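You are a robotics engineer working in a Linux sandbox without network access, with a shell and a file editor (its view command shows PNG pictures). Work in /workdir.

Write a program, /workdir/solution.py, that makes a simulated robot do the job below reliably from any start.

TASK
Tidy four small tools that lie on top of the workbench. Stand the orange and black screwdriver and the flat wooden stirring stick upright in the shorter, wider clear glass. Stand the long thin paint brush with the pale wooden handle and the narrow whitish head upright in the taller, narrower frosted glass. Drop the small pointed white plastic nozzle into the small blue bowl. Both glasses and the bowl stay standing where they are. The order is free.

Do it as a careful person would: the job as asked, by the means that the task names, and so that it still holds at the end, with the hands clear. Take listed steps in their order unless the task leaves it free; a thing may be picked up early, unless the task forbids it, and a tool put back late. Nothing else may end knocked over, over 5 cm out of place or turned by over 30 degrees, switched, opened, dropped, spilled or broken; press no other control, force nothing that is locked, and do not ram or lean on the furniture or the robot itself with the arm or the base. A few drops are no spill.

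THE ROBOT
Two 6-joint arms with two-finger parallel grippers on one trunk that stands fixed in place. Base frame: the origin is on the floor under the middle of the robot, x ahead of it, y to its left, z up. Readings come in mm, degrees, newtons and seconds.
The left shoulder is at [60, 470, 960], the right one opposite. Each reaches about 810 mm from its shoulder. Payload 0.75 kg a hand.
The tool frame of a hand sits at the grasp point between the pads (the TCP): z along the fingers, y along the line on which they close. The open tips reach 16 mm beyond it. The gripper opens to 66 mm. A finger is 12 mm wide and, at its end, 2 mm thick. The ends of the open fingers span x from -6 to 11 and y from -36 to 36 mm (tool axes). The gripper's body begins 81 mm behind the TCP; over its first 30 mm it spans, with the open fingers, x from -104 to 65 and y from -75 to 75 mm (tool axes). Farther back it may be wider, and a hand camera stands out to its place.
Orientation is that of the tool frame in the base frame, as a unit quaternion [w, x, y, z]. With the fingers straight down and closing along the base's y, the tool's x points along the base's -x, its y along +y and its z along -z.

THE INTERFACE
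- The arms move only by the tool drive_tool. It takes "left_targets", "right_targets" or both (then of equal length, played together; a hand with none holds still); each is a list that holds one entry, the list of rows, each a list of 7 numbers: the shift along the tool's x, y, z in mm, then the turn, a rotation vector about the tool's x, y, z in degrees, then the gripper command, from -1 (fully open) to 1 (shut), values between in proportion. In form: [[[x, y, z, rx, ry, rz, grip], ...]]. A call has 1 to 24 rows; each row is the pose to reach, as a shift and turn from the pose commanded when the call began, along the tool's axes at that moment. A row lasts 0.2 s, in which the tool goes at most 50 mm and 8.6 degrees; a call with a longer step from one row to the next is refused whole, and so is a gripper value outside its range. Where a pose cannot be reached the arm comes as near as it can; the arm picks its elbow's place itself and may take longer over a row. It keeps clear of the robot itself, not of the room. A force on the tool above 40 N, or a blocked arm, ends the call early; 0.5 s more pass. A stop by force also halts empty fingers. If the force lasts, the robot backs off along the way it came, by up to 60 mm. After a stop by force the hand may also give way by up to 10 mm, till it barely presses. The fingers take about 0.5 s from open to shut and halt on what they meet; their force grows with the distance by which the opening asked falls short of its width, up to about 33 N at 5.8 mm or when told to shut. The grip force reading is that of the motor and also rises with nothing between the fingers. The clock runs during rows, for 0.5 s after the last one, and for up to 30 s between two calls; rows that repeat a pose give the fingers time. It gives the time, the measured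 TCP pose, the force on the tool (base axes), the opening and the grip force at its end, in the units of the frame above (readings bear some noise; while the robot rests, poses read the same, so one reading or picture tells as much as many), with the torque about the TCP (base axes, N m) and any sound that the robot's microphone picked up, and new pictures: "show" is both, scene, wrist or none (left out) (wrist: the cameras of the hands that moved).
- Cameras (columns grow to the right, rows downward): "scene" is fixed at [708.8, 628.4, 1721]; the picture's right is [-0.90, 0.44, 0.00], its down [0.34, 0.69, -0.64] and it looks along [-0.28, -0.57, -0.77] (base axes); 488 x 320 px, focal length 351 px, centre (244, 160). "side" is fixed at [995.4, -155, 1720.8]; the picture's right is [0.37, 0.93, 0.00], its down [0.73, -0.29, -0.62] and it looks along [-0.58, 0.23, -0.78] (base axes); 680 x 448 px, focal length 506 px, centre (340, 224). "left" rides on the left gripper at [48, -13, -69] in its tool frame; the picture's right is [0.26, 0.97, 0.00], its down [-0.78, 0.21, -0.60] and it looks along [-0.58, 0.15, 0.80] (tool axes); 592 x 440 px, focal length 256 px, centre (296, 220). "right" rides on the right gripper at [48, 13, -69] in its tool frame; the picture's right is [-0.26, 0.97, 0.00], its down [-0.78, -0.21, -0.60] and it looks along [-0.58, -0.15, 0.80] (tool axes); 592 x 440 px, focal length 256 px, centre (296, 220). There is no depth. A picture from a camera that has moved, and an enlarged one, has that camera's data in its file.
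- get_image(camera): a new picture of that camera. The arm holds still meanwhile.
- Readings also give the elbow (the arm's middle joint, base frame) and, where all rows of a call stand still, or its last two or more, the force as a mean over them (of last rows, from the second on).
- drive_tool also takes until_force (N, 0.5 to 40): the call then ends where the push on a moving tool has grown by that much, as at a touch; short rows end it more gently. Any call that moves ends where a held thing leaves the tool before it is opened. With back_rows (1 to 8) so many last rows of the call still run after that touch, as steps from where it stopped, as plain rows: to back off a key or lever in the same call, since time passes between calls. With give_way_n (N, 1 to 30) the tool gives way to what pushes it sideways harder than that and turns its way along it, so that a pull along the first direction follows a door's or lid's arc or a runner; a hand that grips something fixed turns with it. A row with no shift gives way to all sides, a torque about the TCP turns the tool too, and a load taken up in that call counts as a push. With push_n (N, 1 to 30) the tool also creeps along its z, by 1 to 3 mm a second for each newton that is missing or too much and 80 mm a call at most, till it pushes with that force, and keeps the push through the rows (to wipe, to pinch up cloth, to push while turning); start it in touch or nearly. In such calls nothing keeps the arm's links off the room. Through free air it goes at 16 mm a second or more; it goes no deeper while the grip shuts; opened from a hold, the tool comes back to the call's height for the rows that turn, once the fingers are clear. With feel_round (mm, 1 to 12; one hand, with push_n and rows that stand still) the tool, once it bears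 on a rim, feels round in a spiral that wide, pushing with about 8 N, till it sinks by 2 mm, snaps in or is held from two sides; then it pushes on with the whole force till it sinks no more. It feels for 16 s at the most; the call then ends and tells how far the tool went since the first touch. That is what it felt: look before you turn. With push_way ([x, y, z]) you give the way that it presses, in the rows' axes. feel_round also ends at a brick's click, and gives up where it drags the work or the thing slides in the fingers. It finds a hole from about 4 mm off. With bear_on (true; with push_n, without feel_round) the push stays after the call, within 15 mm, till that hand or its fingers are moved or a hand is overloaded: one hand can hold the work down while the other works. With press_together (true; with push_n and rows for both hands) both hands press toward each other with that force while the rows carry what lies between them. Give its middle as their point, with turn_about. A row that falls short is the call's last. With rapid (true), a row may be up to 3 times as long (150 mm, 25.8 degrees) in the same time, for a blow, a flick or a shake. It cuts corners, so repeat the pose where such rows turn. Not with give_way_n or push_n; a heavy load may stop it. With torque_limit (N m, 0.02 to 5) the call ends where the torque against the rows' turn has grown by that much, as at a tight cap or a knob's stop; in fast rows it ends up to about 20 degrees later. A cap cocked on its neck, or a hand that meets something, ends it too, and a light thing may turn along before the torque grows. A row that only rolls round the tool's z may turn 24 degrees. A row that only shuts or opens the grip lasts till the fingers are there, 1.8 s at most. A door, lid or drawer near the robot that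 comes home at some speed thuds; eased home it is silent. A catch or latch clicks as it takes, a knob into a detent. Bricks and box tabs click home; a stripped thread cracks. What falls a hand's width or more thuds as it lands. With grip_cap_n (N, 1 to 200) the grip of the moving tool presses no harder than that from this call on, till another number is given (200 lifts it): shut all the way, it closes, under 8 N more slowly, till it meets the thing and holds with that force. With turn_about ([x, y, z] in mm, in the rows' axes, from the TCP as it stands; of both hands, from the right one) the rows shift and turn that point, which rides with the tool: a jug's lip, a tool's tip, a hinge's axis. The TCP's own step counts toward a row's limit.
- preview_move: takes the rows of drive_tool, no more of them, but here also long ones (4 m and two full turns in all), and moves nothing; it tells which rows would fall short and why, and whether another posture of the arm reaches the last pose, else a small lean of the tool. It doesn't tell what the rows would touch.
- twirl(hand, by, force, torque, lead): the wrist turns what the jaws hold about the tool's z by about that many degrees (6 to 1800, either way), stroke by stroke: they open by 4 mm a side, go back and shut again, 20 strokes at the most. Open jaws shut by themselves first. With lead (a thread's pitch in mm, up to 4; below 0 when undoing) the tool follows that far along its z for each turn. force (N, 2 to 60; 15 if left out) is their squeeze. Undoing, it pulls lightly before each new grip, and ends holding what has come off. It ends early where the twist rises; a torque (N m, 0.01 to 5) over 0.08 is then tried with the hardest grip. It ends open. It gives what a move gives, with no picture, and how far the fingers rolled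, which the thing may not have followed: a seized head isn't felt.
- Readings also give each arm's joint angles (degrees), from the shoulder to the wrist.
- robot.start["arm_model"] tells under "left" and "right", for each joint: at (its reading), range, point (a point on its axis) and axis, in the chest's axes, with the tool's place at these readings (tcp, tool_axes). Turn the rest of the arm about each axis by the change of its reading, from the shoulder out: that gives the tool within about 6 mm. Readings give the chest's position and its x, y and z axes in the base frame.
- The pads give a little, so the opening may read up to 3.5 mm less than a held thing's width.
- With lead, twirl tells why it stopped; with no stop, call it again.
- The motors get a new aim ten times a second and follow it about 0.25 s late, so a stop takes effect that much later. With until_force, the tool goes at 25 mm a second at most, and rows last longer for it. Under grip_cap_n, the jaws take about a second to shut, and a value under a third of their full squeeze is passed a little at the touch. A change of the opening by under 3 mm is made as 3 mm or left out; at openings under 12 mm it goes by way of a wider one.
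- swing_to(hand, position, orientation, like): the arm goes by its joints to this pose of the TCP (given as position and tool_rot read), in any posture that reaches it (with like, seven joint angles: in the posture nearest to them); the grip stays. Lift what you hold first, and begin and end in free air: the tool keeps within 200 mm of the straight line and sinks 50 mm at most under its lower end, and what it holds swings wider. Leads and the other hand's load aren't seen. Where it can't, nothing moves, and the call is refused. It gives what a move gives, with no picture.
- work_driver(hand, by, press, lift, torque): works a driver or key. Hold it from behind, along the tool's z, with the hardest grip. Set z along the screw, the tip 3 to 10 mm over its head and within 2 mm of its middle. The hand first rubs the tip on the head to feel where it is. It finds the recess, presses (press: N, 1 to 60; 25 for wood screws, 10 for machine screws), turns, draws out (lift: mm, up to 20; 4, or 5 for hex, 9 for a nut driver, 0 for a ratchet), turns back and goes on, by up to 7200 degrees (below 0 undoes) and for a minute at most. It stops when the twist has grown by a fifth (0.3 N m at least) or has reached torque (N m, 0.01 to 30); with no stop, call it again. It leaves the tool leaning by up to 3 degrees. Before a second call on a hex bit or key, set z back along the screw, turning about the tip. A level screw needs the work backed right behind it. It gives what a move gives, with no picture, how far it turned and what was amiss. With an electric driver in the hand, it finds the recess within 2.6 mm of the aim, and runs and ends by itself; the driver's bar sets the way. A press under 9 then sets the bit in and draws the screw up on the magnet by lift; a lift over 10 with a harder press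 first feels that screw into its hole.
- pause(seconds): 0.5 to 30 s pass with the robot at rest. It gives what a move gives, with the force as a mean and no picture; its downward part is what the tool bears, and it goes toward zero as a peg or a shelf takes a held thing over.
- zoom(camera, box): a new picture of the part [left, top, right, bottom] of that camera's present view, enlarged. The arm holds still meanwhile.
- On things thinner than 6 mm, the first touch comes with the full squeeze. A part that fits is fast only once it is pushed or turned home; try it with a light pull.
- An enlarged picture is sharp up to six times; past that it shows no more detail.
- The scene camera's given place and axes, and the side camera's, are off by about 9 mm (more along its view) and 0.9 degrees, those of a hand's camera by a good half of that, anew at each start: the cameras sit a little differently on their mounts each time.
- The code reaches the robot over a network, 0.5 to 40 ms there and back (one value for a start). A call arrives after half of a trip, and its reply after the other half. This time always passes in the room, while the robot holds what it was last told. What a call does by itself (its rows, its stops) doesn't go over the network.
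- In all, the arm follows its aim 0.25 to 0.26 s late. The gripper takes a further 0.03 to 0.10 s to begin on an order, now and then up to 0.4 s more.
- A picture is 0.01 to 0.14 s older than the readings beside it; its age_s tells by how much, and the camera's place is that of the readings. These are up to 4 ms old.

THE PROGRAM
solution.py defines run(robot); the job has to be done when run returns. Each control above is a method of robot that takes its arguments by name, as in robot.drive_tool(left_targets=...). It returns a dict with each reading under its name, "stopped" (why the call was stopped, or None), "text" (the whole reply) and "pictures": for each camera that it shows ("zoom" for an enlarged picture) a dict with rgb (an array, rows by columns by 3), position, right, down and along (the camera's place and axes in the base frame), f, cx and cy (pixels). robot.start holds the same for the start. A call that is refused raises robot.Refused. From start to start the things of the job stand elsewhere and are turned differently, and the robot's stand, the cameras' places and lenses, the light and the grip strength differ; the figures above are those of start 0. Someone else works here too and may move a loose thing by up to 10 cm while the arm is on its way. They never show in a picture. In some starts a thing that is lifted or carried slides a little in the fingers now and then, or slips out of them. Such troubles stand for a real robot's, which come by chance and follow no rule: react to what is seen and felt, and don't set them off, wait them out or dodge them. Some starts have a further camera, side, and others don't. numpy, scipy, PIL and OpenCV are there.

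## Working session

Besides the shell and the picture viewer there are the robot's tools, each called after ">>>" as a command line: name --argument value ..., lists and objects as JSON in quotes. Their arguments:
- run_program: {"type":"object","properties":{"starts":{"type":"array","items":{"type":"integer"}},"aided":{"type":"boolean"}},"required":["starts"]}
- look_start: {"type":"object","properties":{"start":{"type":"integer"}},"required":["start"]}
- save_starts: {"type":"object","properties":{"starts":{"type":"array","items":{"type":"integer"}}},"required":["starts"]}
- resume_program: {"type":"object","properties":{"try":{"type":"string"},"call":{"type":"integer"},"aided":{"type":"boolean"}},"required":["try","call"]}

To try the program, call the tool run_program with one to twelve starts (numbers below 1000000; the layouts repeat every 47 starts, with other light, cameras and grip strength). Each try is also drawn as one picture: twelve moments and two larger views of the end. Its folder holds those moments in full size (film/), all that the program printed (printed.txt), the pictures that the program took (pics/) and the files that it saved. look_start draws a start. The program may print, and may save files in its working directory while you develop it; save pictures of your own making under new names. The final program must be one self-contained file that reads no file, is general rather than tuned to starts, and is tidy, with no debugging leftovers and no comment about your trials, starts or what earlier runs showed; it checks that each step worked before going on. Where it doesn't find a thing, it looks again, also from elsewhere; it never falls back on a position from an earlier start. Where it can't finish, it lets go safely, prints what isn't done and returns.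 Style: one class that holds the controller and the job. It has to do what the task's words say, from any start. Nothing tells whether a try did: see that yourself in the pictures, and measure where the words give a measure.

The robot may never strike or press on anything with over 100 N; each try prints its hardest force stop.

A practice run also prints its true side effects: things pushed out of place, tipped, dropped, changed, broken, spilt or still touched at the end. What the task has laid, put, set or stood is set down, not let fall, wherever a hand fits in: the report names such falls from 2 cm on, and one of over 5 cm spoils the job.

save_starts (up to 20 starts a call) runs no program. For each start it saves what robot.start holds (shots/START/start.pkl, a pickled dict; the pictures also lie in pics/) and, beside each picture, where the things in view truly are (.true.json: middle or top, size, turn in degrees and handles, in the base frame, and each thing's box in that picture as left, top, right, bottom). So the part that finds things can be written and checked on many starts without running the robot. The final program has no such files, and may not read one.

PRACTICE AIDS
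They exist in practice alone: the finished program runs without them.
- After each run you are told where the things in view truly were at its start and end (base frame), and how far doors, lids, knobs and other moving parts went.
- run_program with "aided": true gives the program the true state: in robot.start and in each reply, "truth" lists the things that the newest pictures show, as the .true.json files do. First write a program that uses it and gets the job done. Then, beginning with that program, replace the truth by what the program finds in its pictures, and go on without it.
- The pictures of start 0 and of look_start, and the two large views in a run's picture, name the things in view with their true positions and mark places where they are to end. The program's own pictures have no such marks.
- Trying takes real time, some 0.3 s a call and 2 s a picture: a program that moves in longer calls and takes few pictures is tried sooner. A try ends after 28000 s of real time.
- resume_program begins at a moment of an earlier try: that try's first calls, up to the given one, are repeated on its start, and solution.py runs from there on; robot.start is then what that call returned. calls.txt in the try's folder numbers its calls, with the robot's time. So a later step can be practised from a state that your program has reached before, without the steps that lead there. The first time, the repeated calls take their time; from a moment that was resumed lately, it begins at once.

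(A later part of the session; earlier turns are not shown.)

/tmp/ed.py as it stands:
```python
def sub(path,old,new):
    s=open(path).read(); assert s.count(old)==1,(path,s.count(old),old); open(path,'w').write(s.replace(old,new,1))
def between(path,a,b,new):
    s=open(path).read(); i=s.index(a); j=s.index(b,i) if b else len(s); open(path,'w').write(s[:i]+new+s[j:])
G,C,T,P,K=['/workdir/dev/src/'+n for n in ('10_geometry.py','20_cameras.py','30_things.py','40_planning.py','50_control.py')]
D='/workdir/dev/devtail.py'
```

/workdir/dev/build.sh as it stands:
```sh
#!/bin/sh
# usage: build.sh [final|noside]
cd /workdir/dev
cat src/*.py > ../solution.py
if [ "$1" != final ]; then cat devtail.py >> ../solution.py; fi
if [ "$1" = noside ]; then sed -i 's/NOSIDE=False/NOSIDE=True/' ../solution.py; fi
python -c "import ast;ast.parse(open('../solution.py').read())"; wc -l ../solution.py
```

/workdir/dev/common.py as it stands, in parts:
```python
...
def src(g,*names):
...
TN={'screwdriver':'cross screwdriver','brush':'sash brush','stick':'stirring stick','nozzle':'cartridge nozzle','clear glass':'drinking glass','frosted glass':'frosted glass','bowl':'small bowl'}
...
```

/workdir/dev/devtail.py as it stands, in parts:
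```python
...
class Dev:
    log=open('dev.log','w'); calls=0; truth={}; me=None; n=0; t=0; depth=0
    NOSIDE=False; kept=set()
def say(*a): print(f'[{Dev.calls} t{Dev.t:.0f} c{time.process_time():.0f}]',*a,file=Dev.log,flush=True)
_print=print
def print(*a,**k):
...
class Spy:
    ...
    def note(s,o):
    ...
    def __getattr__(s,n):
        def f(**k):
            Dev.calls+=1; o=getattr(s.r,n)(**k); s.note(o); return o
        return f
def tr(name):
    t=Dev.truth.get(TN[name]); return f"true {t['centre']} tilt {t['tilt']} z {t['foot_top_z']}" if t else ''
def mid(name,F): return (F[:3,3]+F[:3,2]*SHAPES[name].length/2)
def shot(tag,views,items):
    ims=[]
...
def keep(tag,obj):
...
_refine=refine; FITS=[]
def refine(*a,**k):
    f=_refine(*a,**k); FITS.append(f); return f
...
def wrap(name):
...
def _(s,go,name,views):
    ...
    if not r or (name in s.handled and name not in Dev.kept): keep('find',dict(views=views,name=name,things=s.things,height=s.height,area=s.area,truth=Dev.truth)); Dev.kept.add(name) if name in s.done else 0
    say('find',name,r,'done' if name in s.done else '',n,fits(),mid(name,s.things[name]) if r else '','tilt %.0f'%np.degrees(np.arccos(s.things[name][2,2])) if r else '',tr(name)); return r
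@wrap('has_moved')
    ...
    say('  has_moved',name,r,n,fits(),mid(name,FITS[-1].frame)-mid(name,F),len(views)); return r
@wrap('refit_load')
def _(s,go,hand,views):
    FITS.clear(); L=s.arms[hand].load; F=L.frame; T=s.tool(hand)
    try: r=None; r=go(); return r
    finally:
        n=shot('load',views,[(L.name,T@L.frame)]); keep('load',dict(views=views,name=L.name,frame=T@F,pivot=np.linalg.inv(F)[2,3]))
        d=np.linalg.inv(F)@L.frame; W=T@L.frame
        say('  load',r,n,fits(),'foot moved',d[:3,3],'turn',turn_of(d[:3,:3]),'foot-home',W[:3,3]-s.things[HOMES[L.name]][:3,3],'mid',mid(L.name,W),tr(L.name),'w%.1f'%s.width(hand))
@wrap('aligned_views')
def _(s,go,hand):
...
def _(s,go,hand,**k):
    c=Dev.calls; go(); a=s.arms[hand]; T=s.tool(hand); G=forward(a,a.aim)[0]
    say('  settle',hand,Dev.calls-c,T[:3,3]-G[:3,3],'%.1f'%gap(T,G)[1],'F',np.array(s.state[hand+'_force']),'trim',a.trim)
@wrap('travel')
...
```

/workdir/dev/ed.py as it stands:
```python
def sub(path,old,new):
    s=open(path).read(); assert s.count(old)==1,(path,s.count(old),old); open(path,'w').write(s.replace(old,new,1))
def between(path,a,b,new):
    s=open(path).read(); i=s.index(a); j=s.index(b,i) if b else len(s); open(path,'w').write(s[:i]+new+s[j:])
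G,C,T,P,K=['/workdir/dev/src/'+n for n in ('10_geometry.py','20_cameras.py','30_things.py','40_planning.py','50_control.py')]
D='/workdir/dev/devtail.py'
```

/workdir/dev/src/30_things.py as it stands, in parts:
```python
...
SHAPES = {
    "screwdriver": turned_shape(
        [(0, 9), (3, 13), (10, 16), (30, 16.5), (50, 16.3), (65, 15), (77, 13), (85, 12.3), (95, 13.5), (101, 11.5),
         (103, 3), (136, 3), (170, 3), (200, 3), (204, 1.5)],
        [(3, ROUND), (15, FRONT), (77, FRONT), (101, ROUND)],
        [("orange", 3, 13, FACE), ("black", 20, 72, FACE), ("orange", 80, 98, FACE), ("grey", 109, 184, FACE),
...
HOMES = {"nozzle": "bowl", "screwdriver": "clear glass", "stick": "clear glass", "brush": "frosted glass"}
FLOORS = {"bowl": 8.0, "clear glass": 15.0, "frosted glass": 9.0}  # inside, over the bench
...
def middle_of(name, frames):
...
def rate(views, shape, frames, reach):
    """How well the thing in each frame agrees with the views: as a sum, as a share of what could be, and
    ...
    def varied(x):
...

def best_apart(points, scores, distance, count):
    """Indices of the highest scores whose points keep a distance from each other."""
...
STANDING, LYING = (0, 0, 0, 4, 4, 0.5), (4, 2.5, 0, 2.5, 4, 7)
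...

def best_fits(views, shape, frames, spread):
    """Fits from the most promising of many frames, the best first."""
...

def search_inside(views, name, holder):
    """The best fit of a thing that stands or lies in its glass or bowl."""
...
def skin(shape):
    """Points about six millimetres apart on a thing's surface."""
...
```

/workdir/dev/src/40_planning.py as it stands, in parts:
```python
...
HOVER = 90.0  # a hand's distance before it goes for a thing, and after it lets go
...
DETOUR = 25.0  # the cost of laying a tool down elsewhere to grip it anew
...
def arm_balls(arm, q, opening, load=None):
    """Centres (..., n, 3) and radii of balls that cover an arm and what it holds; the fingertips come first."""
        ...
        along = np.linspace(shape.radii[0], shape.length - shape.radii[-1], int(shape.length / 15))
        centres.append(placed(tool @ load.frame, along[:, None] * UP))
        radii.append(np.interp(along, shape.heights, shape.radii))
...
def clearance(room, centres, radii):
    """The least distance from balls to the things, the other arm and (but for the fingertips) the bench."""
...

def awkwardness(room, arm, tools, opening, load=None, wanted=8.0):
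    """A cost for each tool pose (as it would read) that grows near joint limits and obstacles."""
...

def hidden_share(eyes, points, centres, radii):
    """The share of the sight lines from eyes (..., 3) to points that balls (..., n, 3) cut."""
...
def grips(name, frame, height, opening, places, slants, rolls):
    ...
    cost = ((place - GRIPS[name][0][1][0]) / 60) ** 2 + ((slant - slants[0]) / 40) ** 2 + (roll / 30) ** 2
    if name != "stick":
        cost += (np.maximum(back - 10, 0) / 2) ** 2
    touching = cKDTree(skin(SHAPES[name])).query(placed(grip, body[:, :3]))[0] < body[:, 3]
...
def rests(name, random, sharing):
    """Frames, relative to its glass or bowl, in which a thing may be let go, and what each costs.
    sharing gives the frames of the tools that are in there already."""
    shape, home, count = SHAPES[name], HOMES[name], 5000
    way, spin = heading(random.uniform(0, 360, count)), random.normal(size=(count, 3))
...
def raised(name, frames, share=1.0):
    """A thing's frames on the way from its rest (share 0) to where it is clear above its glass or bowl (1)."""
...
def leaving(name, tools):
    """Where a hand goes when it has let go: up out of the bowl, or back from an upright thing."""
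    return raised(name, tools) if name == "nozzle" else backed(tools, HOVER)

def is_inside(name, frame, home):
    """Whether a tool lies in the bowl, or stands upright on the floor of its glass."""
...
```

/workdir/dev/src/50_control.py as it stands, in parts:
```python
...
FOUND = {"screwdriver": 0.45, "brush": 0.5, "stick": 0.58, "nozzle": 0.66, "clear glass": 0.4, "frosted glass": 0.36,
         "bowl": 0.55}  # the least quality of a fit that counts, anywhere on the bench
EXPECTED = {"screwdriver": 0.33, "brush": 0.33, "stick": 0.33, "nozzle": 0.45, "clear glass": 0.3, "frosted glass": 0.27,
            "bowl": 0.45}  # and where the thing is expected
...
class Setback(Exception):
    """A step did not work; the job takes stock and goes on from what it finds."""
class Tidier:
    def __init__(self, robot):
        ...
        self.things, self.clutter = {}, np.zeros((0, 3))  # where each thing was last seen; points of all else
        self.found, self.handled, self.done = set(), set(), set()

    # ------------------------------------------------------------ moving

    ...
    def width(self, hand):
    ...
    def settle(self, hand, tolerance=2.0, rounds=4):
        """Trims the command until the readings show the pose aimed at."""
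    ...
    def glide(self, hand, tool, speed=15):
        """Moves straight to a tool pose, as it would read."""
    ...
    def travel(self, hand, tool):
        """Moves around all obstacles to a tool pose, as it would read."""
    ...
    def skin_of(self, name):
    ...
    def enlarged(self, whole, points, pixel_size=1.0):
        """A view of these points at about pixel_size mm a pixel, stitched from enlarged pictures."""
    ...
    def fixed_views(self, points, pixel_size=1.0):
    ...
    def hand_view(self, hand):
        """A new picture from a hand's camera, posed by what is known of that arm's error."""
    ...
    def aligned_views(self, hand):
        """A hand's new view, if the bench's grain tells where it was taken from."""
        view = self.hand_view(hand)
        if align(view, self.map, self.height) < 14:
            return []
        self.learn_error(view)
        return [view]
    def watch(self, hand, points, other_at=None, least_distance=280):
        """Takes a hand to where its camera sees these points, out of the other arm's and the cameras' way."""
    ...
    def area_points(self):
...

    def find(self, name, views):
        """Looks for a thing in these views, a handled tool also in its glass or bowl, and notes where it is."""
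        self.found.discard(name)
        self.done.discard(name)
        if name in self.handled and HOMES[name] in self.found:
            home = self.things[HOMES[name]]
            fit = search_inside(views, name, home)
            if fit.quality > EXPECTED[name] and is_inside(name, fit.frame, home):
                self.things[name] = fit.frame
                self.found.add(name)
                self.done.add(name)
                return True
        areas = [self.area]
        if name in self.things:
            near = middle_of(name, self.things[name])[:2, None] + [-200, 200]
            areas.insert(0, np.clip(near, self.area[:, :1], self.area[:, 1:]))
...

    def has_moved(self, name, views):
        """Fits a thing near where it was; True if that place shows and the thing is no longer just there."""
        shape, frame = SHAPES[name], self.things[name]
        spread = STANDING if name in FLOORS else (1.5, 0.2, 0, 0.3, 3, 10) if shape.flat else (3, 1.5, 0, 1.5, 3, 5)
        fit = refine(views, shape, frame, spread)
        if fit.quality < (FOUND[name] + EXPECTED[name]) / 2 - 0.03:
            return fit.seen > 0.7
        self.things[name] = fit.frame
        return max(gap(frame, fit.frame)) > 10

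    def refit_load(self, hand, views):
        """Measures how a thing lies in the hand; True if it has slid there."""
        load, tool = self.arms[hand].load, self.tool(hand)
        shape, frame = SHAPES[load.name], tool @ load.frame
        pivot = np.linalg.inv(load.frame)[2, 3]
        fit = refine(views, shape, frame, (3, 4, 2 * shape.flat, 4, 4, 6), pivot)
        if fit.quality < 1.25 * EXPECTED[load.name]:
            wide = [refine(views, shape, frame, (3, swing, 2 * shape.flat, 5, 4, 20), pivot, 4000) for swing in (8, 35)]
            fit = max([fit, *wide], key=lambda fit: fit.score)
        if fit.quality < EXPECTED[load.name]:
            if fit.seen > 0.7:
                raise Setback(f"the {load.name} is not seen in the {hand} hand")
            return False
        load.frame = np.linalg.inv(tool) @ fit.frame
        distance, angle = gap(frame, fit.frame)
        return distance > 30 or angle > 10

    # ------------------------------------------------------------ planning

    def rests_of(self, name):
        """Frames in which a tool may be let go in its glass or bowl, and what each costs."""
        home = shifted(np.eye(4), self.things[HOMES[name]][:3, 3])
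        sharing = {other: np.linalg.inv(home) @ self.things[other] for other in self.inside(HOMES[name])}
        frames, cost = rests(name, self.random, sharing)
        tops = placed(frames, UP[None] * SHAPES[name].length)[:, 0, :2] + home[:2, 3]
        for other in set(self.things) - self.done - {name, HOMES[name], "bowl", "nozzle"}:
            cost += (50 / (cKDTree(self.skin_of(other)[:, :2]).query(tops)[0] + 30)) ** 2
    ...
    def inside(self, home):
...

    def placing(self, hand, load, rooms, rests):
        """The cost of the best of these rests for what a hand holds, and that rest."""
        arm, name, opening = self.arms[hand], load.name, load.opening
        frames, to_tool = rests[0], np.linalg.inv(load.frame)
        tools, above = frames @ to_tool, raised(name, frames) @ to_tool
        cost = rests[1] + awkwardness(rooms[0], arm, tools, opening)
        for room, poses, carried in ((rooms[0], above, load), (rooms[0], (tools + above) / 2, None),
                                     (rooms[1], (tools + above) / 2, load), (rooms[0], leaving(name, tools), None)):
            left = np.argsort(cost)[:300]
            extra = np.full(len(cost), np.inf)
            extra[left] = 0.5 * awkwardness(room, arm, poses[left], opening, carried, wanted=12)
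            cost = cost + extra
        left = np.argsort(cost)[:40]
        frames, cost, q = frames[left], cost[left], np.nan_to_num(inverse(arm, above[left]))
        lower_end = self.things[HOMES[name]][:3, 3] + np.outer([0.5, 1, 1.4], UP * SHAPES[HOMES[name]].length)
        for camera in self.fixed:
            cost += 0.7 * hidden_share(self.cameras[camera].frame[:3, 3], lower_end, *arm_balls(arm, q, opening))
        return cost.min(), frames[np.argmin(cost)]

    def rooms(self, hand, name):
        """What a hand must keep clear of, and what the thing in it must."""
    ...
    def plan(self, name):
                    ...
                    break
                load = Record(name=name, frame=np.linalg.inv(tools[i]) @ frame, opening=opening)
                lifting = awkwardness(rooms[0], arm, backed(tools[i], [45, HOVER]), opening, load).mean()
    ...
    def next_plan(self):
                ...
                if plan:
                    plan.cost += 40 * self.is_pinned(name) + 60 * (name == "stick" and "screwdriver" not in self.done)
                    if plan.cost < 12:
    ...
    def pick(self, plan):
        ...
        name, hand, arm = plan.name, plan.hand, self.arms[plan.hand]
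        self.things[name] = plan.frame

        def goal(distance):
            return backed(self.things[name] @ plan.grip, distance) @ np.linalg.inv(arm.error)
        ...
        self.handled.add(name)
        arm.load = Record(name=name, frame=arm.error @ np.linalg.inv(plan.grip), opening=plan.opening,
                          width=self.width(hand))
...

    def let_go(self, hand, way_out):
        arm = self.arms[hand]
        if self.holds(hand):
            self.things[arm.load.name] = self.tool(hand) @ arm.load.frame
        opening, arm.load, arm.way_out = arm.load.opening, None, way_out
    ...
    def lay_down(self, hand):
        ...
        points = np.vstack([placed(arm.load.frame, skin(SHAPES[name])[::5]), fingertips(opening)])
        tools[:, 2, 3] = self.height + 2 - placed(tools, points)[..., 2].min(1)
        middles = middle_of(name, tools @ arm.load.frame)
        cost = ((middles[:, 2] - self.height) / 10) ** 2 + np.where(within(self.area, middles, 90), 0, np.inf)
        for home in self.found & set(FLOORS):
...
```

View /workdir/dev/a.png

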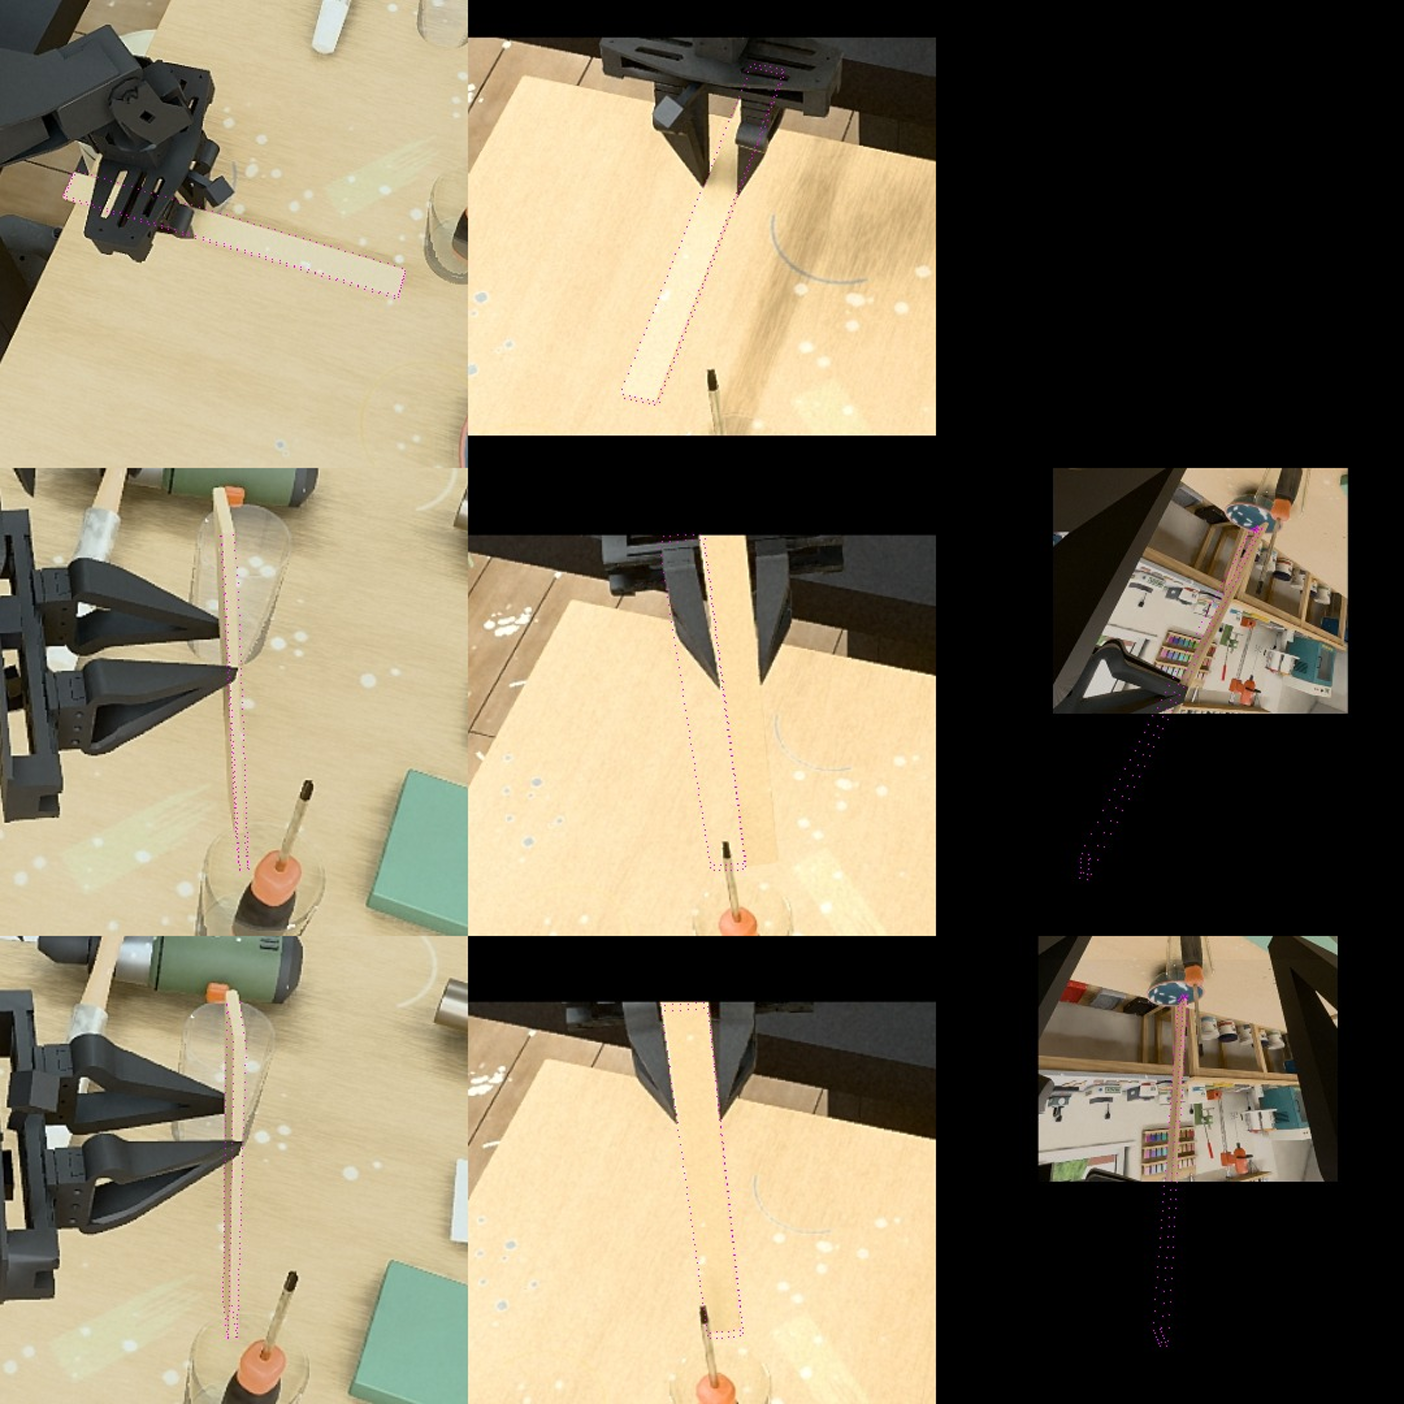

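```bash
cd /workdir/dev; python - <<'E'
from ed import *
# ---- things
between(T,'def refine(','def best_apart(','''def varied(frame, changes, pivot):
    """A frame turned about a point on its z and shifted, for each row of changes (degrees, mm) in its axes."""
    rotation = turn(changes[:, :3])
    return frame @ pose(rotation, changes[:, 3:] + pivot * (UP - rotation[..., 2]))


def refine(views, shape, frame, spread, pivot=None):
    """The best frame near this one; spread gives the likely turns and shifts in its axes, about a point on z."""
    pivot = shape.length / 2 if pivot is None else pivot
    random, spread = np.random.default_rng(0), np.array(spread, float)
    sway = spread * [shape.length / 200, shape.length / 200, 0.2, 1, 1, 0.3]  # how far the outline moves, mm
    mean, scatter = np.zeros(6), np.eye(6)
    for count in [500, 250] + [120] * 14:
        x = np.vstack([mean, random.multivariate_normal(mean, scatter, count)])
        reach = np.clip(0.45 * np.sqrt(np.diag(scatter) @ sway ** 2), 0.9, 3.5)
        scores = rate(views, shape, varied(frame, x * spread, pivot), reach)[0] - 0.5 * np.square(x).sum(1)
        best = x[np.argsort(-scores)[:16]]
        mean, scatter = best.mean(0), 0.2 * scatter + 0.8 * (best - mean).T @ (best - mean) / len(best)
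    frames = varied(frame, mean[None] * spread, pivot)
    score, quality, seen = rate(views, shape, frames, 1.2)
    return Record(frame=frames[0], score=score[0], quality=quality[0], seen=seen[0])


''')
between(T,'def best_fits(','def search_inside(','''def merit(fit):
    return fit.score * max(fit.quality, 0) ** 3


def best_fits(views, shape, frames, spread, reach=2.5):
    """Fits from the most promising of many frames, the best first."""
    if len(frames) == 0:
        return []
    parts = np.array_split(frames, len(frames) // 2000 + 1)
    scores = np.concatenate([np.prod(np.maximum(rate(views, shape, part, reach)[:2], 0), 0) for part in parts])
    ends = np.hstack([frames[:, :3, 3], frames[:, :3, 3] + shape.length * frames[:, :3, 2]])
    fits = [refine(views, shape, frames[i], spread) for i in best_apart(ends, scores + 1e-9, 25, 4)]
    return sorted(fits, key=merit, reverse=True)


def search_around(views, shape, frame, spread, pivot):
    """Like refine, for a thing that may be so far off that a single fit would catch on a wrong edge."""
    frames = varied(frame, np.random.default_rng(0).standard_normal((6000, 6)) * spread, pivot)
    return best_fits(views, shape, frames, np.minimum(spread, [2, 2, 8, 4, 4, 8]), reach=4)[0]


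''')
# ---- planning
sub(P,'centres.append(placed(tool @ load.frame, along[:, None] * UP))','centres.append(placed(tool @ arm.error @ load.frame, along[:, None] * UP))')
sub(P,'''    if name != "stick":
        cost += (np''','''    if name != "nozzle":  # the hand's camera had better look toward the foot
        cost += 1.0 * (side < 0)
    if name != "stick":
        cost += (np''')
sub(P,'shape, home, count = SHAPES[name], HOMES[name], 5000','shape, home, count = SHAPES[name], HOMES[name], 15000 if name == "nozzle" else 5000')
sub(P,'return raised(name, tools) if name','return raised(name, tools) if name')
between(P,'def awkwardness(','def hidden_share(','''def strain(arm, q):
    """A cost that grows near the joints' limits."""
    spare = joint_room(arm, q)
    return np.where(spare > 1, (6 / np.maximum(spare, 1)) ** 2, np.inf)


def awkwardness(room, arm, tools, opening, load=None, wanted=8.0):
    """A cost for each tool pose (as it would read) that grows near joint limits and obstacles."""
    q = inverse(arm, tools)
    cost = strain(arm, q)
    reached = np.isfinite(cost)
    if reached.any():
        free = clearance(room, *arm_balls(arm, q[reached], opening, load))
        cost[reached] += np.where(free > 1, (wanted / np.maximum(free, 1)) ** 2, np.inf)
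    return cost


''')
# ---- control
sub(K,'''        """A hand's new view, if the bench's grain tells where it was taken from."""
        view = self.hand_view(hand)
''','''        """A hand's new view, if the bench's grain tells where it was taken from."""
        if (self.tool(hand) @ self.arms[hand].mount)[2, 2] > -0.2:
            return []
        view = self.hand_view(hand)
''')
between(K,'    def find(','        areas = [self.area]','''    def find(self, name, views):
        """Looks for a thing in these views, a handled tool also in its glass or bowl, and notes where it is."""
        self.found.discard(name)
        self.done.discard(name)
        if name in self.handled and HOMES[name] in self.found and self.find_inside(name, views):
            self.found.add(name)
            self.done.add(name)
            return True
        if name in self.things and name not in self.handled:
            fit = self.fit_in_place(name, views)
            if fit.quality > EXPECTED[name] + 0.1 * (name in HOMES) and max(gap(fit.frame, self.things[name])) < 5:
                self.things[name] = fit.frame
                self.found.add(name)
                return True
''')
sub(K,'''    def find(self, name, views):''','''    def fit_in_place(self, name, views):
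        shape = SHAPES[name]
        spread = STANDING if name in FLOORS else (1.5, 0.2, 0, 0.3, 3, 10) if shape.flat else (3, 1.5, 0, 1.5, 3, 5)
        return refine(views, shape, self.things[name], spread)

    def find_inside(self, name, views):
        """Whether a tool is seen in its glass or bowl."""
        shape, home, frame = SHAPES[name], self.things[HOMES[name]], self.things[name]
        fit = refine(views, shape, frame, (2, 2, 6 * shape.flat, 3, 3, 2))
        if fit.quality < FOUND[name] and name != "nozzle":
            fit = max(fit, search_around(views, shape, frame, (7, 7, 20 * shape.flat, 8, 8, 3), 60), key=merit)
        if fit.quality < FOUND[name] - 0.05 or not is_inside(name, fit.frame, home):
            fit = max(fit, search_inside(views, name, home), key=merit)
        if fit.quality < EXPECTED[name] or not is_inside(name, fit.frame, home):
            return False
        self.things[name] = fit.frame
        return True

    def find(self, name, views):''')
between(K,'    def has_moved(','    # ------------------------------------------------------------ planning','''    def has_moved(self, name, views):
        """Fits a thing near where it was; True if that place shows and the thing is no longer just there."""
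        frame, fit = self.things[name], self.fit_in_place(name, views)
        if fit.quality < EXPECTED[name] + 0.07 * (name in HOMES):
            return fit.seen > 0.7
        self.things[name] = fit.frame
        return max(gap(frame, fit.frame)) > 10

    def held(self, hand):
        """The frame of what a hand holds."""
        arm = self.arms[hand]
        return self.tool(hand) @ arm.error @ arm.load.frame

    def tool_for(self, hand, frames, load=None):
        """The tool poses, as they would read, that bring what a hand holds to these frames."""
        arm = self.arms[hand]
        return frames @ np.linalg.inv(arm.error @ (load or arm.load).frame)

    def refit_load(self, hand, views):
        """Measures how a thing lies in the hand; False if it has slid there or does not show clearly."""
        load, frame = self.arms[hand].load, self.held(hand)
        shape, pivot = SHAPES[load.name], np.linalg.inv(load.frame)[2, 3]
        if load.name == "nozzle":  # the fingers hide most of it
            fit = refine(views, shape, frame, (0, 0, 0, 5, 5, 5))
        else:
            fit = refine(views, shape, frame, (2, 3, 2 * shape.flat, 4, 4, 6), pivot)
            for spread in ((3, 5, 3 * shape.flat, 9, 9, 12), (3, 30, 3 * shape.flat, 7, 7, 25)):
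                if fit.quality < 0.52 - 0.003 * spread[1]:
                    fit = max(fit, search_around(views, shape, frame, spread, pivot), key=merit)
        if fit.quality < HELD:
            return load.name == "nozzle"
        load.frame = load.frame @ np.linalg.inv(frame) @ fit.frame
        distance, angle = gap(frame, fit.frame)
        return distance < 35 and angle < 10

''')
sub(K,'STOCK = ','HELD = 0.39  # and where it is in a hand\nSTOCK = ')
between(K,'    def placing(','    def rooms(','''    def placing(self, hand, load, rooms, rests):
        """The cost of the best of these rests for what a hand holds, and that rest."""
        arm, name, opening = self.arms[hand], load.name, load.opening
        tools = self.tool_for(hand, rests[0], load)
        left = np.argsort(rests[1] + strain(arm, inverse(arm, tools)))[:600]
        frames, tools = rests[0][left], tools[left]
        above = self.tool_for(hand, raised(name, frames), load)
        cost = rests[1][left] + awkwardness(rooms[0], arm, tools, opening)
        for room, poses, carried in ((rooms[0], above, load), (rooms[0], (tools + above) / 2, None),
                                     (rooms[1], (tools + above) / 2, load), (rooms[0], leaving(name, tools), None)):
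            left = np.isfinite(cost)
            cost[left] += 0.5 * awkwardness(room, arm, poses[left], opening, carried, wanted=12)
        left = np.argsort(cost)[:40]
        frames, cost, q = frames[left], cost[left], np.nan_to_num(inverse(arm, above[left]))
        lower_end = self.things[HOMES[name]][:3, 3] + np.outer([0.5, 1, 1.4], UP * SHAPES[HOMES[name]].length)
        for camera in self.fixed:
            cost += 0.7 * hidden_share(self.cameras[camera].frame[:3, 3], lower_end, *arm_balls(arm, q, opening))
        return cost.min(), frames[np.argmin(cost)]

''')
sub(K,'frame=np.linalg.inv(tools[i]) @ frame, opening','frame=np.linalg.inv(choices[i]), opening')
sub(K,'''plan.cost += 40 * self.is_pinned(name) + 60 * (name == "stick" and "screwdriver" not in self.done)''','''plan.cost += 7 * self.attempts[name] + 60 * self.is_pinned(name)
                    plan.cost += 45 * (name == "stick" and "screwdriver" not in self.done)''')
sub(K,'''        self.found, self.handled, self.done = set(), set(), set()
''','''        self.found, self.handled, self.done = set(), set(), set()
        self.attempts = dict.fromkeys(HOMES, 0)
''')
sub(K,'''        self.things[name] = plan.frame
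''','''        self.things[name] = plan.frame
        self.attempts[name] += 1
''')
between(K,'        arm.load = Record(name=name, frame=arm.error','    def let_go(','''        arm.load = Record(name=name, frame=np.linalg.inv(plan.grip), opening=plan.opening, width=self.width(hand))
        self.glide(hand, goal(HOVER))
        arm.way_out = None
        self.check_hold(hand)
        self.refit_load(hand, self.aligned_views(hand) + self.fixed_views(self.load_points(hand)))

    def load_points(self, hand):
        return placed(self.held(hand), skin(SHAPES[self.arms[hand].load.name]))

    def check_hold(self, hand):
        if not self.holds(hand):
            raise Setback(f"the {self.arms[hand].load.name} has slipped out of the {hand} hand")

    def observe(self, hand, with_load):
        """Measures the home of what a hand holds, and that thing; False if one of them is not as expected."""
        self.check_hold(hand)
        home = HOMES[self.arms[hand].load.name]
        own = self.aligned_views(hand) if with_load else []
        points = np.concatenate([self.skin_of(home)] + with_load * [self.load_points(hand)])
        watching = self.aligned_views(other_hand(hand))
        views = self.fixed_views(points) + [view for whole in watching for view in self.enlarged(whole, points, 0.8)]
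        if self.has_moved(home, views):
            print(f"the {home} is not where it was")
            views = watching + self.fixed_views(self.area_points())
            if not self.find(home, views):
                raise Setback(f"the {home} is not to be seen")
            for other in self.inside(home):
                self.find(other, views)
            return False
        return not with_load or self.refit_load(hand, own + views)

    def lower(self, hand, rest):
        """Lowers a held thing to its rest, steering by the cameras; False if that has to be planned anew."""
        arm, name = self.arms[hand], self.arms[hand].load.name
        rest = np.linalg.inv(self.things[HOMES[name]]) @ rest

        def goal(share):
            return self.tool_for(hand, raised(name, self.things[HOMES[name]] @ rest, share))

        for share, tolerance in STATIONS[name == "nozzle"]:
            for _ in range(4):
                if joint_room(arm, inverse(arm, np.array([goal(share), goal(0)]))).min() < 0:
                    return False
                self.glide(hand, goal(share))
                self.settle(hand, rounds=3)
                arm.way_out = goal(1)
                if share < 1 and (self.tool(hand) - goal(share))[2, 3] > (5 if share > 0.3 else 9):
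                    print(f"the {name} meets something on its way down")
                    return False
                if not self.observe(hand, True):
                    return False
                miss = self.held(hand) - raised(name, self.things[HOMES[name]] @ rest, share)
                if norm(miss[:2, 3]) < tolerance:
                    break
        self.glide(hand, goal(0), 8)
        self.settle(hand, rounds=2)
        self.check_hold(hand)
        return True

    def put(self, hand):
        """Carries a held tool over its glass or bowl, sets it in and lets go."""
        arm, name = self.arms[hand], self.arms[hand].load.name
        for _ in range(6):
            cost, rest = self.placing(hand, arm.load, self.rooms(hand, name), self.rests_of(name))
            if cost > 2 * DETOUR:
                break
            above, tool = self.tool_for(hand, np.array([raised(name, rest), rest]))
            postures = inverse(arm, np.array([above, tool, leaving(name, tool)]))
            sights = self.things[HOMES[name]][:3, 3] + np.outer([0.2, 0.7, 1.2, 1.7], UP * SHAPES[HOMES[name]].length)
            with suppress(Setback):
                self.watch(other_hand(hand), sights, postures)
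            if self.observe(hand, False):
                self.travel(hand, above)
                if self.lower(hand, rest):
                    return self.let_go(hand, leaving(name, forward(arm, arm.aim)[0]))
                self.back_out(hand)
        raise Setback(f"the {hand} hand finds no way to put the {name} away")

''')
sub(K,'self.things[arm.load.name] = self.tool(hand) @ arm.load.frame','self.things[arm.load.name] = self.held(hand)')
sub(K,'''        tools[:, 2, 3] = self.height + 2 - placed(tools, points)[..., 2].min(1)
        middles = middle_of(name, tools @ arm.load.frame)
''','''        tools[:, 2, 3] = self.height + 2 - placed(tools, points)[..., 2].min(1)
        middles, tools = middle_of(name, tools @ arm.load.frame), tools @ np.linalg.inv(arm.error)
''')
sub(K,'STOCK = ','''STATIONS = (((1, 3), (0.57, 4), (0.12, 3)), ((1, 6), (0.3, 6)))  # shares of the way into a glass, and into the bowl,
# at which a thing is measured, each with its tolerance
STOCK = ''')
# ---- dev
between(D,"@wrap('refit_load')","@wrap('aligned_views')","""@wrap('refit_load')
def _(s,go,hand,views):
    FITS.clear(); L=s.arms[hand].load; F=s.held(hand); pv=np.linalg.inv(L.frame)[2,3]
    try: r=None; r=go(); return r
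    finally:
        W=s.held(hand); n=shot('load',views,[(L.name,W)]); keep('load',dict(views=views,name=L.name,frame=F,pivot=pv,truth=Dev.truth))
        d=np.linalg.inv(F)@W
        say('  load',r,n,''.join(v.name[1] for v in views),'q',' '.join('%.2f'%f.quality for f in FITS[:1]+sorted(FITS[1:],key=merit)[-1:]),'d',d[:3,3].round(0),turn_of(d[:3,:3]).round(0),'foot',(W[:3,3]-s.things[HOMES[L.name]][:3,3]).round(0),'err',er(L.name,W),'w%.1f'%s.width(hand))
""")
sub(D,"def shot(","def er(name,F):\n    t=Dev.truth.get(TN[name]); return (mid(name,F)-t['centre']).round(0) if t else ''\ndef shot(")
sub(D,"Dev.calls+=1; o=getattr(s.r,n)(**k); s.note(o); return o","""Dev.calls+=1; o=getattr(s.r,n)(**k); s.note(o)
            if n=='drive_tool':
                h='left' if 'left_targets' in k else 'right'; _print(Dev.calls,h,*o[h+'_joint angles'],*o[h+'_force'],int(bool(o['stopped'])),file=Dev.csv,flush=True)
            return o""")
sub(D,"log=open('dev.log','w');","log=open('dev.log','w'); csv=open('force.txt','w');")
sub(D,"c=Dev.calls; go(); a=s.arms[hand]; T=s.tool(hand); G=forward(a,a.aim)[0]","c=Dev.calls; T0=s.tool(hand); go(); a=s.arms[hand]; T=s.tool(hand); G=forward(a,a.aim)[0]")
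sub(D,"say('  settle',hand,Dev.calls-c,","say('  settle',hand,Dev.calls-c,T0[:3,3]-G[:3,3],")
sub(D,"if r and 0" if False else "say('find',name,r,'done' if name in s.done else '',n,fits(),mid(name,s.things[name]) if r else '',","say('find',name,r,'done' if name in s.done else '',n,fits(),'err '+str(er(name,s.things[name])) if r else '',")
E
./build.sh; cat > t_load.py <<'E'
import sys,time
from common import *
src(globals())
for f in sys.argv[1:]:
    K=pickle.load(open(f,'rb')); shape=SHAPES[K['name']]; t=time.time()
    a=refine(K['views'],shape,K['frame'],(2,3,2*shape.flat,4,4,6),K['pivot']); t1=time.time()
    b=search_around(K['views'],shape,K['frame'],(3,5,3*shape.flat,9,9,12),K['pivot']); t2=time.time()
    c=search_around(K['views'],shape,K['frame'],(3,30,3*shape.flat,7,7,25),K['pivot'])
    print(f[-22:],K['name'],[('%.2f'%x.quality,middle_of(K['name'],x.frame)) for x in (a,b,c)],'%.1f %.1f'%(t1-t,t2-t1))
E
python t_load.py ../runs/011_start4/k0{68,69,70,71,77}_load.pkl ../runs/011_start2/k0{60,69,82}_load.pkl; python t_plan.py '(4,9,21)'
```

```text
1687 ../solution.py
1_start4/k068_load.pkl stick [('0.38', array([ 603.5,   -5.2, 1155.7])), ('0.52', array([ 596.2,   17.1, 1158.3])), ('0.52', array([ 596.2,   17.1, 1158.3]))] 0.2 1.1
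1_start4/k069_load.pkl stick [('0.36', array([ 597.8,    0.1, 1158.8])), ('0.50', array([ 591.9,   22.5, 1156.9])), ('0.40', array([ 596.9,   -0.7, 1164.5]))] 0.2 1.2
1_start4/k070_load.pkl stick [('0.38', array([ 601.8,    3.5, 1107.5])), ('0.57', array([ 591.2,   24.2, 1118. ])), ('0.42', array([ 599.2,    2.5, 1124.3]))] 0.2 1.0
1_start4/k071_load.pkl stick [('0.34', array([ 610.4,    5.6, 1063. ])), ('0.45', array([ 594.1,   23.3, 1082.7])), ('0.32', array([ 609.9,    5.6, 1068.5]))] 0.2 1.1
1_start4/k077_load.pkl stick [('0.52', array([ 605. ,    9.6, 1159.9])), ('0.54', array([ 604.2,    9.3, 1165.6])), ('0.54', array([ 604.3,    9.4, 1165.6]))] 0.2 1.2
1_start2/k060_load.pkl screwdriver [('0.38', array([ 618.8,    9. , 1112.2])), ('0.53', array([ 620.5,    4.2, 1112.1])), ('0.52', array([ 620.5,    4.3, 1112.2]))] 0.2 1.0
1_start2/k069_load.pkl stick [('0.63', array([ 604.5,  -25.1, 1149.8])), ('0.64', array([ 604.6,  -25.2, 1149.7])), ('0.63', array([ 604.5,  -25.1, 1149.8]))] 0.2 1.3
1_start2/k082_load.pkl brush [('0.58', array([ 588.9,  302.5, 1190.3])), ('0.60', array([ 589.2,  301.4, 1190.8])), ('0.60', array([ 589.2,  301.4, 1190.7]))] 0.1 0.8
4 [ 300. -284.] | nozzl r  9.8/ 7.1 @ 15 s 15 r 10 | screw l  1.6/ 1.1 @133 s  0 r -0 | stick r  1.3/ 1.0 @177 s 10 r -0 | brush l  0.5/ 0.3 @142 s 20 r -0  5s
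9 [ 252. -176.] | nozzl r  5.9/ 5.1 @ 11 s  0 r 10 | brush l  0.6/ 0.4 @142 s 20 r -0 | screw l  0.4/ 0.3 @123 s 20 r -0 | stick r  1.8/ 0.9 @202 s 30 r -0  11s
21  | nozzl r  2.1/ 2.1 @ 11 s  0 r -0 | screw l  8.5/ 2.9 @129 s-20 r-20 | stick r  0.8/ 0.6 @178 s 10 r -0 | brush l  0.4/ 0.2 @150 s 20 r -0  4s
```

>>> run_program --starts '[1,4,21,5]' --aided true

```text
start 1: the program ran to its end; ended at 346 s after 353 calls; force stops 0; side effects: none; picture: runs/012_start1/film.png
truly, at the start (base frame, mm): sash brush middle [410.0, 354.0, 923.0], turned -178.0 degrees; frosted glass middle [579.0, 246.0, 938.0], turned 22.0 degrees; cross screwdriver middle [363.0, 238.0, 895.0], turned -19.0 degrees; drinking glass middle [462.0, 104.0, 929.0], turned -79.0 degrees; stirring stick middle [432.0, -10.0, 882.0], turned 175.0 degrees; cartridge nozzle middle [543.0, -144.0, 887.0], turned -127.0 degrees; small bowl middle [662.0, -176.0, 902.0], turned 80.0 degrees; cordless driver bit middle [370.0, 412.0, 908.0], turned to -0.5 degrees (shut 0.0, open 360.0); cordless driver direction switch middle [496.0, 398.0, 907.0], slid to 0.0 (shut 0.0, open 14.0); cordless driver trigger middle [447.0, 476.0, 909.0], slid to -0.0 (shut 0.0, open 8.0); cordless driver middle [459.0, 485.0, 909.0], turned -170.0 degrees
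truly, at the end (base frame, mm): sash brush middle [590.0, 262.0, 1028.0], turned 116.0 degrees; frosted glass middle [579.0, 246.0, 938.0], turned 22.0 degrees; cross screwdriver middle [464.0, 107.0, 993.0], turned 158.0 degrees; drinking glass middle [462.0, 104.0, 929.0], turned -79.0 degrees; stirring stick middle [428.0, 111.0, 1031.0], turned 170.0 degrees; cartridge nozzle middle [663.0, -185.0, 892.0], turned -120.0 degrees; small bowl middle [662.0, -176.0, 902.0], turned 80.0 degrees; cordless driver bit middle [370.0, 412.0, 908.0], turned to -0.5 degrees (shut 0.0, open 360.0); cordless driver trigger middle [447.0, 476.0, 909.0], slid to -0.0 (shut 0.0, open 8.0); cordless driver middle [459.0, 485.0, 909.0], turned -170.0 degrees; battery pack A middle [457.0, 593.0, 911.0], turned -170.0 degrees; cordless driver direction switch middle [496.0, 398.0, 907.0], slid to 0.0 (shut 0.0, open 14.0)
truly, parts that move: cordless driver bit turns from 0 (shut) to 360 (open) degrees: -0.5 at the start, -0.5 to -0.5 on the way, -0.5 at the end; cordless driver direction switch slides from 0 (shut) to 14 (open) mm: 0 at the start, 0 to 0 on the way, 0 at the end; cordless driver trigger slides from 0 (shut) to 8 (open) mm: -0 at the start, -0 to -0 on the way, -0 at the end; battery pack A latch turns from 0 (shut) to 60 (open) degrees: 0 at the start, 0 to 0 on the way, 0 at the end; heat gun switch slides from 0 (shut) to 14 (open) mm: 0 at the start, 0 to 0 on the way, 0 at the end
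the nozzle is in the bowl
the screwdriver is in the clear glass
the stick is in the clear glass
the brush is in the frosted glass

start 4: the program ran to its end; ended at 395 s after 350 calls; force stops 0; side effects: none; picture: runs/012_start4/film.png
truly, at the start (base frame, mm): sash brush middle [460.0, 310.0, 922.0], turned -178.0 degrees; frosted glass middle [569.0, 239.0, 938.0], turned 1.0 degrees; cross screwdriver middle [474.0, 127.0, 895.0], turned -153.0 degrees; drinking glass middle [636.0, 13.0, 929.0], turned 12.0 degrees; stirring stick middle [475.0, -63.0, 882.0], turned 0.0 degrees; cartridge nozzle middle [562.0, -115.0, 887.0], turned -165.0 degrees; small bowl middle [734.0, -149.0, 902.0], turned 77.0 degrees; cordless driver bit middle [420.0, 362.0, 908.0], turned to -0.5 degrees (shut 0.0, open 360.0)
truly, at the end (base frame, mm): sash brush middle [553.0, 250.0, 1028.0], turned 115.0 degrees; frosted glass middle [569.0, 239.0, 938.0], turned 1.0 degrees; cross screwdriver middle [638.0, 16.0, 993.0], turned 157.0 degrees; drinking glass middle [636.0, 13.0, 929.0], turned 12.0 degrees; stirring stick middle [612.0, -16.0, 1030.0], turned 54.0 degrees; cartridge nozzle middle [729.0, -151.0, 889.0], turned -135.0 degrees; small bowl middle [734.0, -149.0, 902.0], turned 77.0 degrees; cordless driver bit middle [420.0, 362.0, 908.0], turned to -0.5 degrees (shut 0.0, open 360.0); cordless driver trigger middle [497.0, 426.0, 909.0], slid to -0.0 (shut 0.0, open 8.0); battery pack A middle [507.0, 543.0, 911.0], turned -170.0 degrees; cordless driver middle [510.0, 434.0, 909.0], turned -170.0 degrees; battery pack A latch middle [548.0, 553.0, 911.0], turned to 0.0 degrees (shut 0.0, open 60.0); cordless driver direction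 switch middle [546.0, 348.0, 907.0], slid to 0.0 (shut 0.0, open 14.0)
truly, parts that move: cordless driver bit turns from 0 (shut) to 360 (open) degrees: -0.5 at the start, -0.5 to -0.5 on the way, -0.5 at the end; cordless driver trigger slides from 0 (shut) to 8 (open) mm: -0 at the start, -0 to -0 on the way, -0 at the end; battery pack A latch turns from 0 (shut) to 60 (open) degrees: 0 at the start, 0 to 0 on the way, 0 at the end; cordless driver direction switch slides from 0 (shut) to 14 (open) mm: 0 at the start, 0 to 0 on the way, 0 at the end; heat gun switch slides from 0 (shut) to 14 (open) mm: 0 at the start, 0 to 0 on the way, 0 at the end
the nozzle has been moved
the nozzle is in the bowl
the screwdriver is in the clear glass
the stick is in the clear glass
the brush is in the frosted glass

start 21: the program ran to its end; ended at 355 s after 361 calls; force stops 0; side effects: none; picture: runs/012_start21/film.png
truly, at the start (base frame, mm): sash brush middle [409.0, 360.0, 922.0], turned -178.0 degrees; frosted glass middle [477.0, 244.0, 938.0], turned 20.0 degrees; cross screwdriver middle [470.0, 150.0, 895.0], turned 0.0 degrees; drinking glass middle [548.0, 67.0, 929.0], turned -42.0 degrees; stirring stick middle [374.0, -15.0, 882.0], turned -177.0 degrees; cartridge nozzle middle [405.0, -168.0, 887.0], turned 74.0 degrees; small bowl middle [669.0, -152.0, 902.0], turned -59.0 degrees; cordless driver bit middle [370.0, 412.0, 908.0], turned to -0.5 degrees (shut 0.0, open 360.0); cordless driver direction switch middle [496.0, 398.0, 907.0], slid to 0.0 (shut 0.0, open 14.0); cordless driver trigger middle [447.0, 476.0, 909.0], slid to -0.0 (shut 0.0, open 8.0); cordless driver middle [459.0, 485.0, 909.0], turned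 -170.0 degrees
truly, at the end (base frame, mm): sash brush middle [461.0, 256.0, 1027.0], turned 106.0 degrees; frosted glass middle [477.0, 244.0, 938.0], turned 20.0 degrees; cross screwdriver middle [559.0, 85.0, 993.0], turned 70.0 degrees; drinking glass middle [548.0, 67.0, 929.0], turned -42.0 degrees; stirring stick middle [531.0, 31.0, 1029.0], turned -118.0 degrees; cartridge nozzle middle [663.0, -153.0, 892.0], turned -169.0 degrees; small bowl middle [669.0, -152.0, 902.0], turned -59.0 degrees; cordless driver bit middle [370.0, 412.0, 908.0], turned to -0.5 degrees (shut 0.0, open 360.0); cordless driver trigger middle [447.0, 476.0, 909.0], slid to -0.0 (shut 0.0, open 8.0); cordless driver middle [459.0, 485.0, 909.0], turned -170.0 degrees; battery pack A middle [457.0, 593.0, 911.0], turned -170.0 degrees; cordless driver direction switch middle [496.0, 398.0, 907.0], slid to 0.0 (shut 0.0, open 14.0)
truly, parts that move: cordless driver bit turns from 0 (shut) to 360 (open) degrees: -0.5 at the start, -0.5 to -0.5 on the way, -0.5 at the end; cordless driver direction switch slides from 0 (shut) to 14 (open) mm: 0 at the start, 0 to 0 on the way, 0 at the end; cordless driver trigger slides from 0 (shut) to 8 (open) mm: -0 at the start, -0 to -0 on the way, -0 at the end; heat gun switch slides from 0 (shut) to 14 (open) mm: 0 at the start, 0 to 0 on the way, 0 at the end
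the nozzle is in the bowl
the screwdriver is in the clear glass
the stick is in the clear glass
the brush is in the frosted glass

start 5: the program ran to its end; ended at 343 s after 312 calls; force stops 0; side effects: none; picture: runs/012_start5/film.png
truly, at the start (base frame, mm): sash brush middle [359.0, 360.0, 922.0], turned -178.0 degrees; frosted glass middle [529.0, 299.0, 938.0], turned 131.0 degrees; cross screwdriver middle [304.0, 172.0, 895.0], turned 17.0 degrees; drinking glass middle [525.0, 73.0, 929.0], turned -115.0 degrees; stirring stick middle [420.0, -10.0, 882.0], turned 0.0 degrees; cartridge nozzle middle [275.0, -101.0, 887.0], turned 11.0 degrees; small bowl middle [626.0, -162.0, 902.0], turned 48.0 degrees; cordless driver bit middle [320.0, 412.0, 908.0], turned to -0.5 degrees (shut 0.0, open 360.0); cordless driver direction switch middle [446.0, 398.0, 907.0], slid to 0.0 (shut 0.0, open 14.0); cordless driver trigger middle [397.0, 476.0, 909.0], slid to -0.0 (shut 0.0, open 8.0); cordless driver middle [409.0, 485.0, 909.0], turned -170.0 degrees
truly, at the end (base frame, mm): sash brush middle [537.0, 317.0, 1027.0], turned 125.0 degrees; frosted glass middle [529.0, 299.0, 938.0], turned 131.0 degrees; cross screwdriver middle [524.0, 73.0, 993.0], turned 175.0 degrees; drinking glass middle [525.0, 73.0, 929.0], turned -115.0 degrees; stirring stick middle [488.0, 70.0, 1030.0], turned 4.0 degrees; cartridge nozzle middle [628.0, -172.0, 888.0], turned -137.0 degrees; small bowl middle [626.0, -162.0, 902.0], turned 48.0 degrees; cordless driver bit middle [320.0, 412.0, 908.0], turned to -0.5 degrees (shut 0.0, open 360.0); cordless driver trigger middle [397.0, 476.0, 909.0], slid to -0.0 (shut 0.0, open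 8.0); cordless driver middle [409.0, 485.0, 909.0], turned -170.0 degrees; battery pack A middle [407.0, 593.0, 911.0], turned -170.0 degrees; cordless driver direction switch middle [446.0, 398.0, 907.0], slid to 0.0 (shut 0.0, open 14.0); battery pack A latch middle [447.0, 603.0, 911.0], turned to 0.0 degrees (shut 0.0, open 60.0)
truly, parts that move: cordless driver bit turns from 0 (shut) to 360 (open) degrees: -0.5 at the start, -0.5 to -0.5 on the way, -0.5 at the end; cordless driver direction switch slides from 0 (shut) to 14 (open) mm: 0 at the start, 0 to 0 on the way, 0 at the end; cordless driver trigger slides from 0 (shut) to 8 (open) mm: -0 at the start, -0 to -0 on the way, -0 at the end; battery pack A latch turns from 0 (shut) to 60 (open) degrees: 0 at the start, 0 to 0 on the way, 0 at the end; heat gun switch slides from 0 (shut) to 14 (open) mm: 0 at the start, 0 to 0 on the way, 0 at the end
the nozzle is in the bowl
the screwdriver is in the clear glass
the stick is in the clear glass
the brush is in the frosted glass
```

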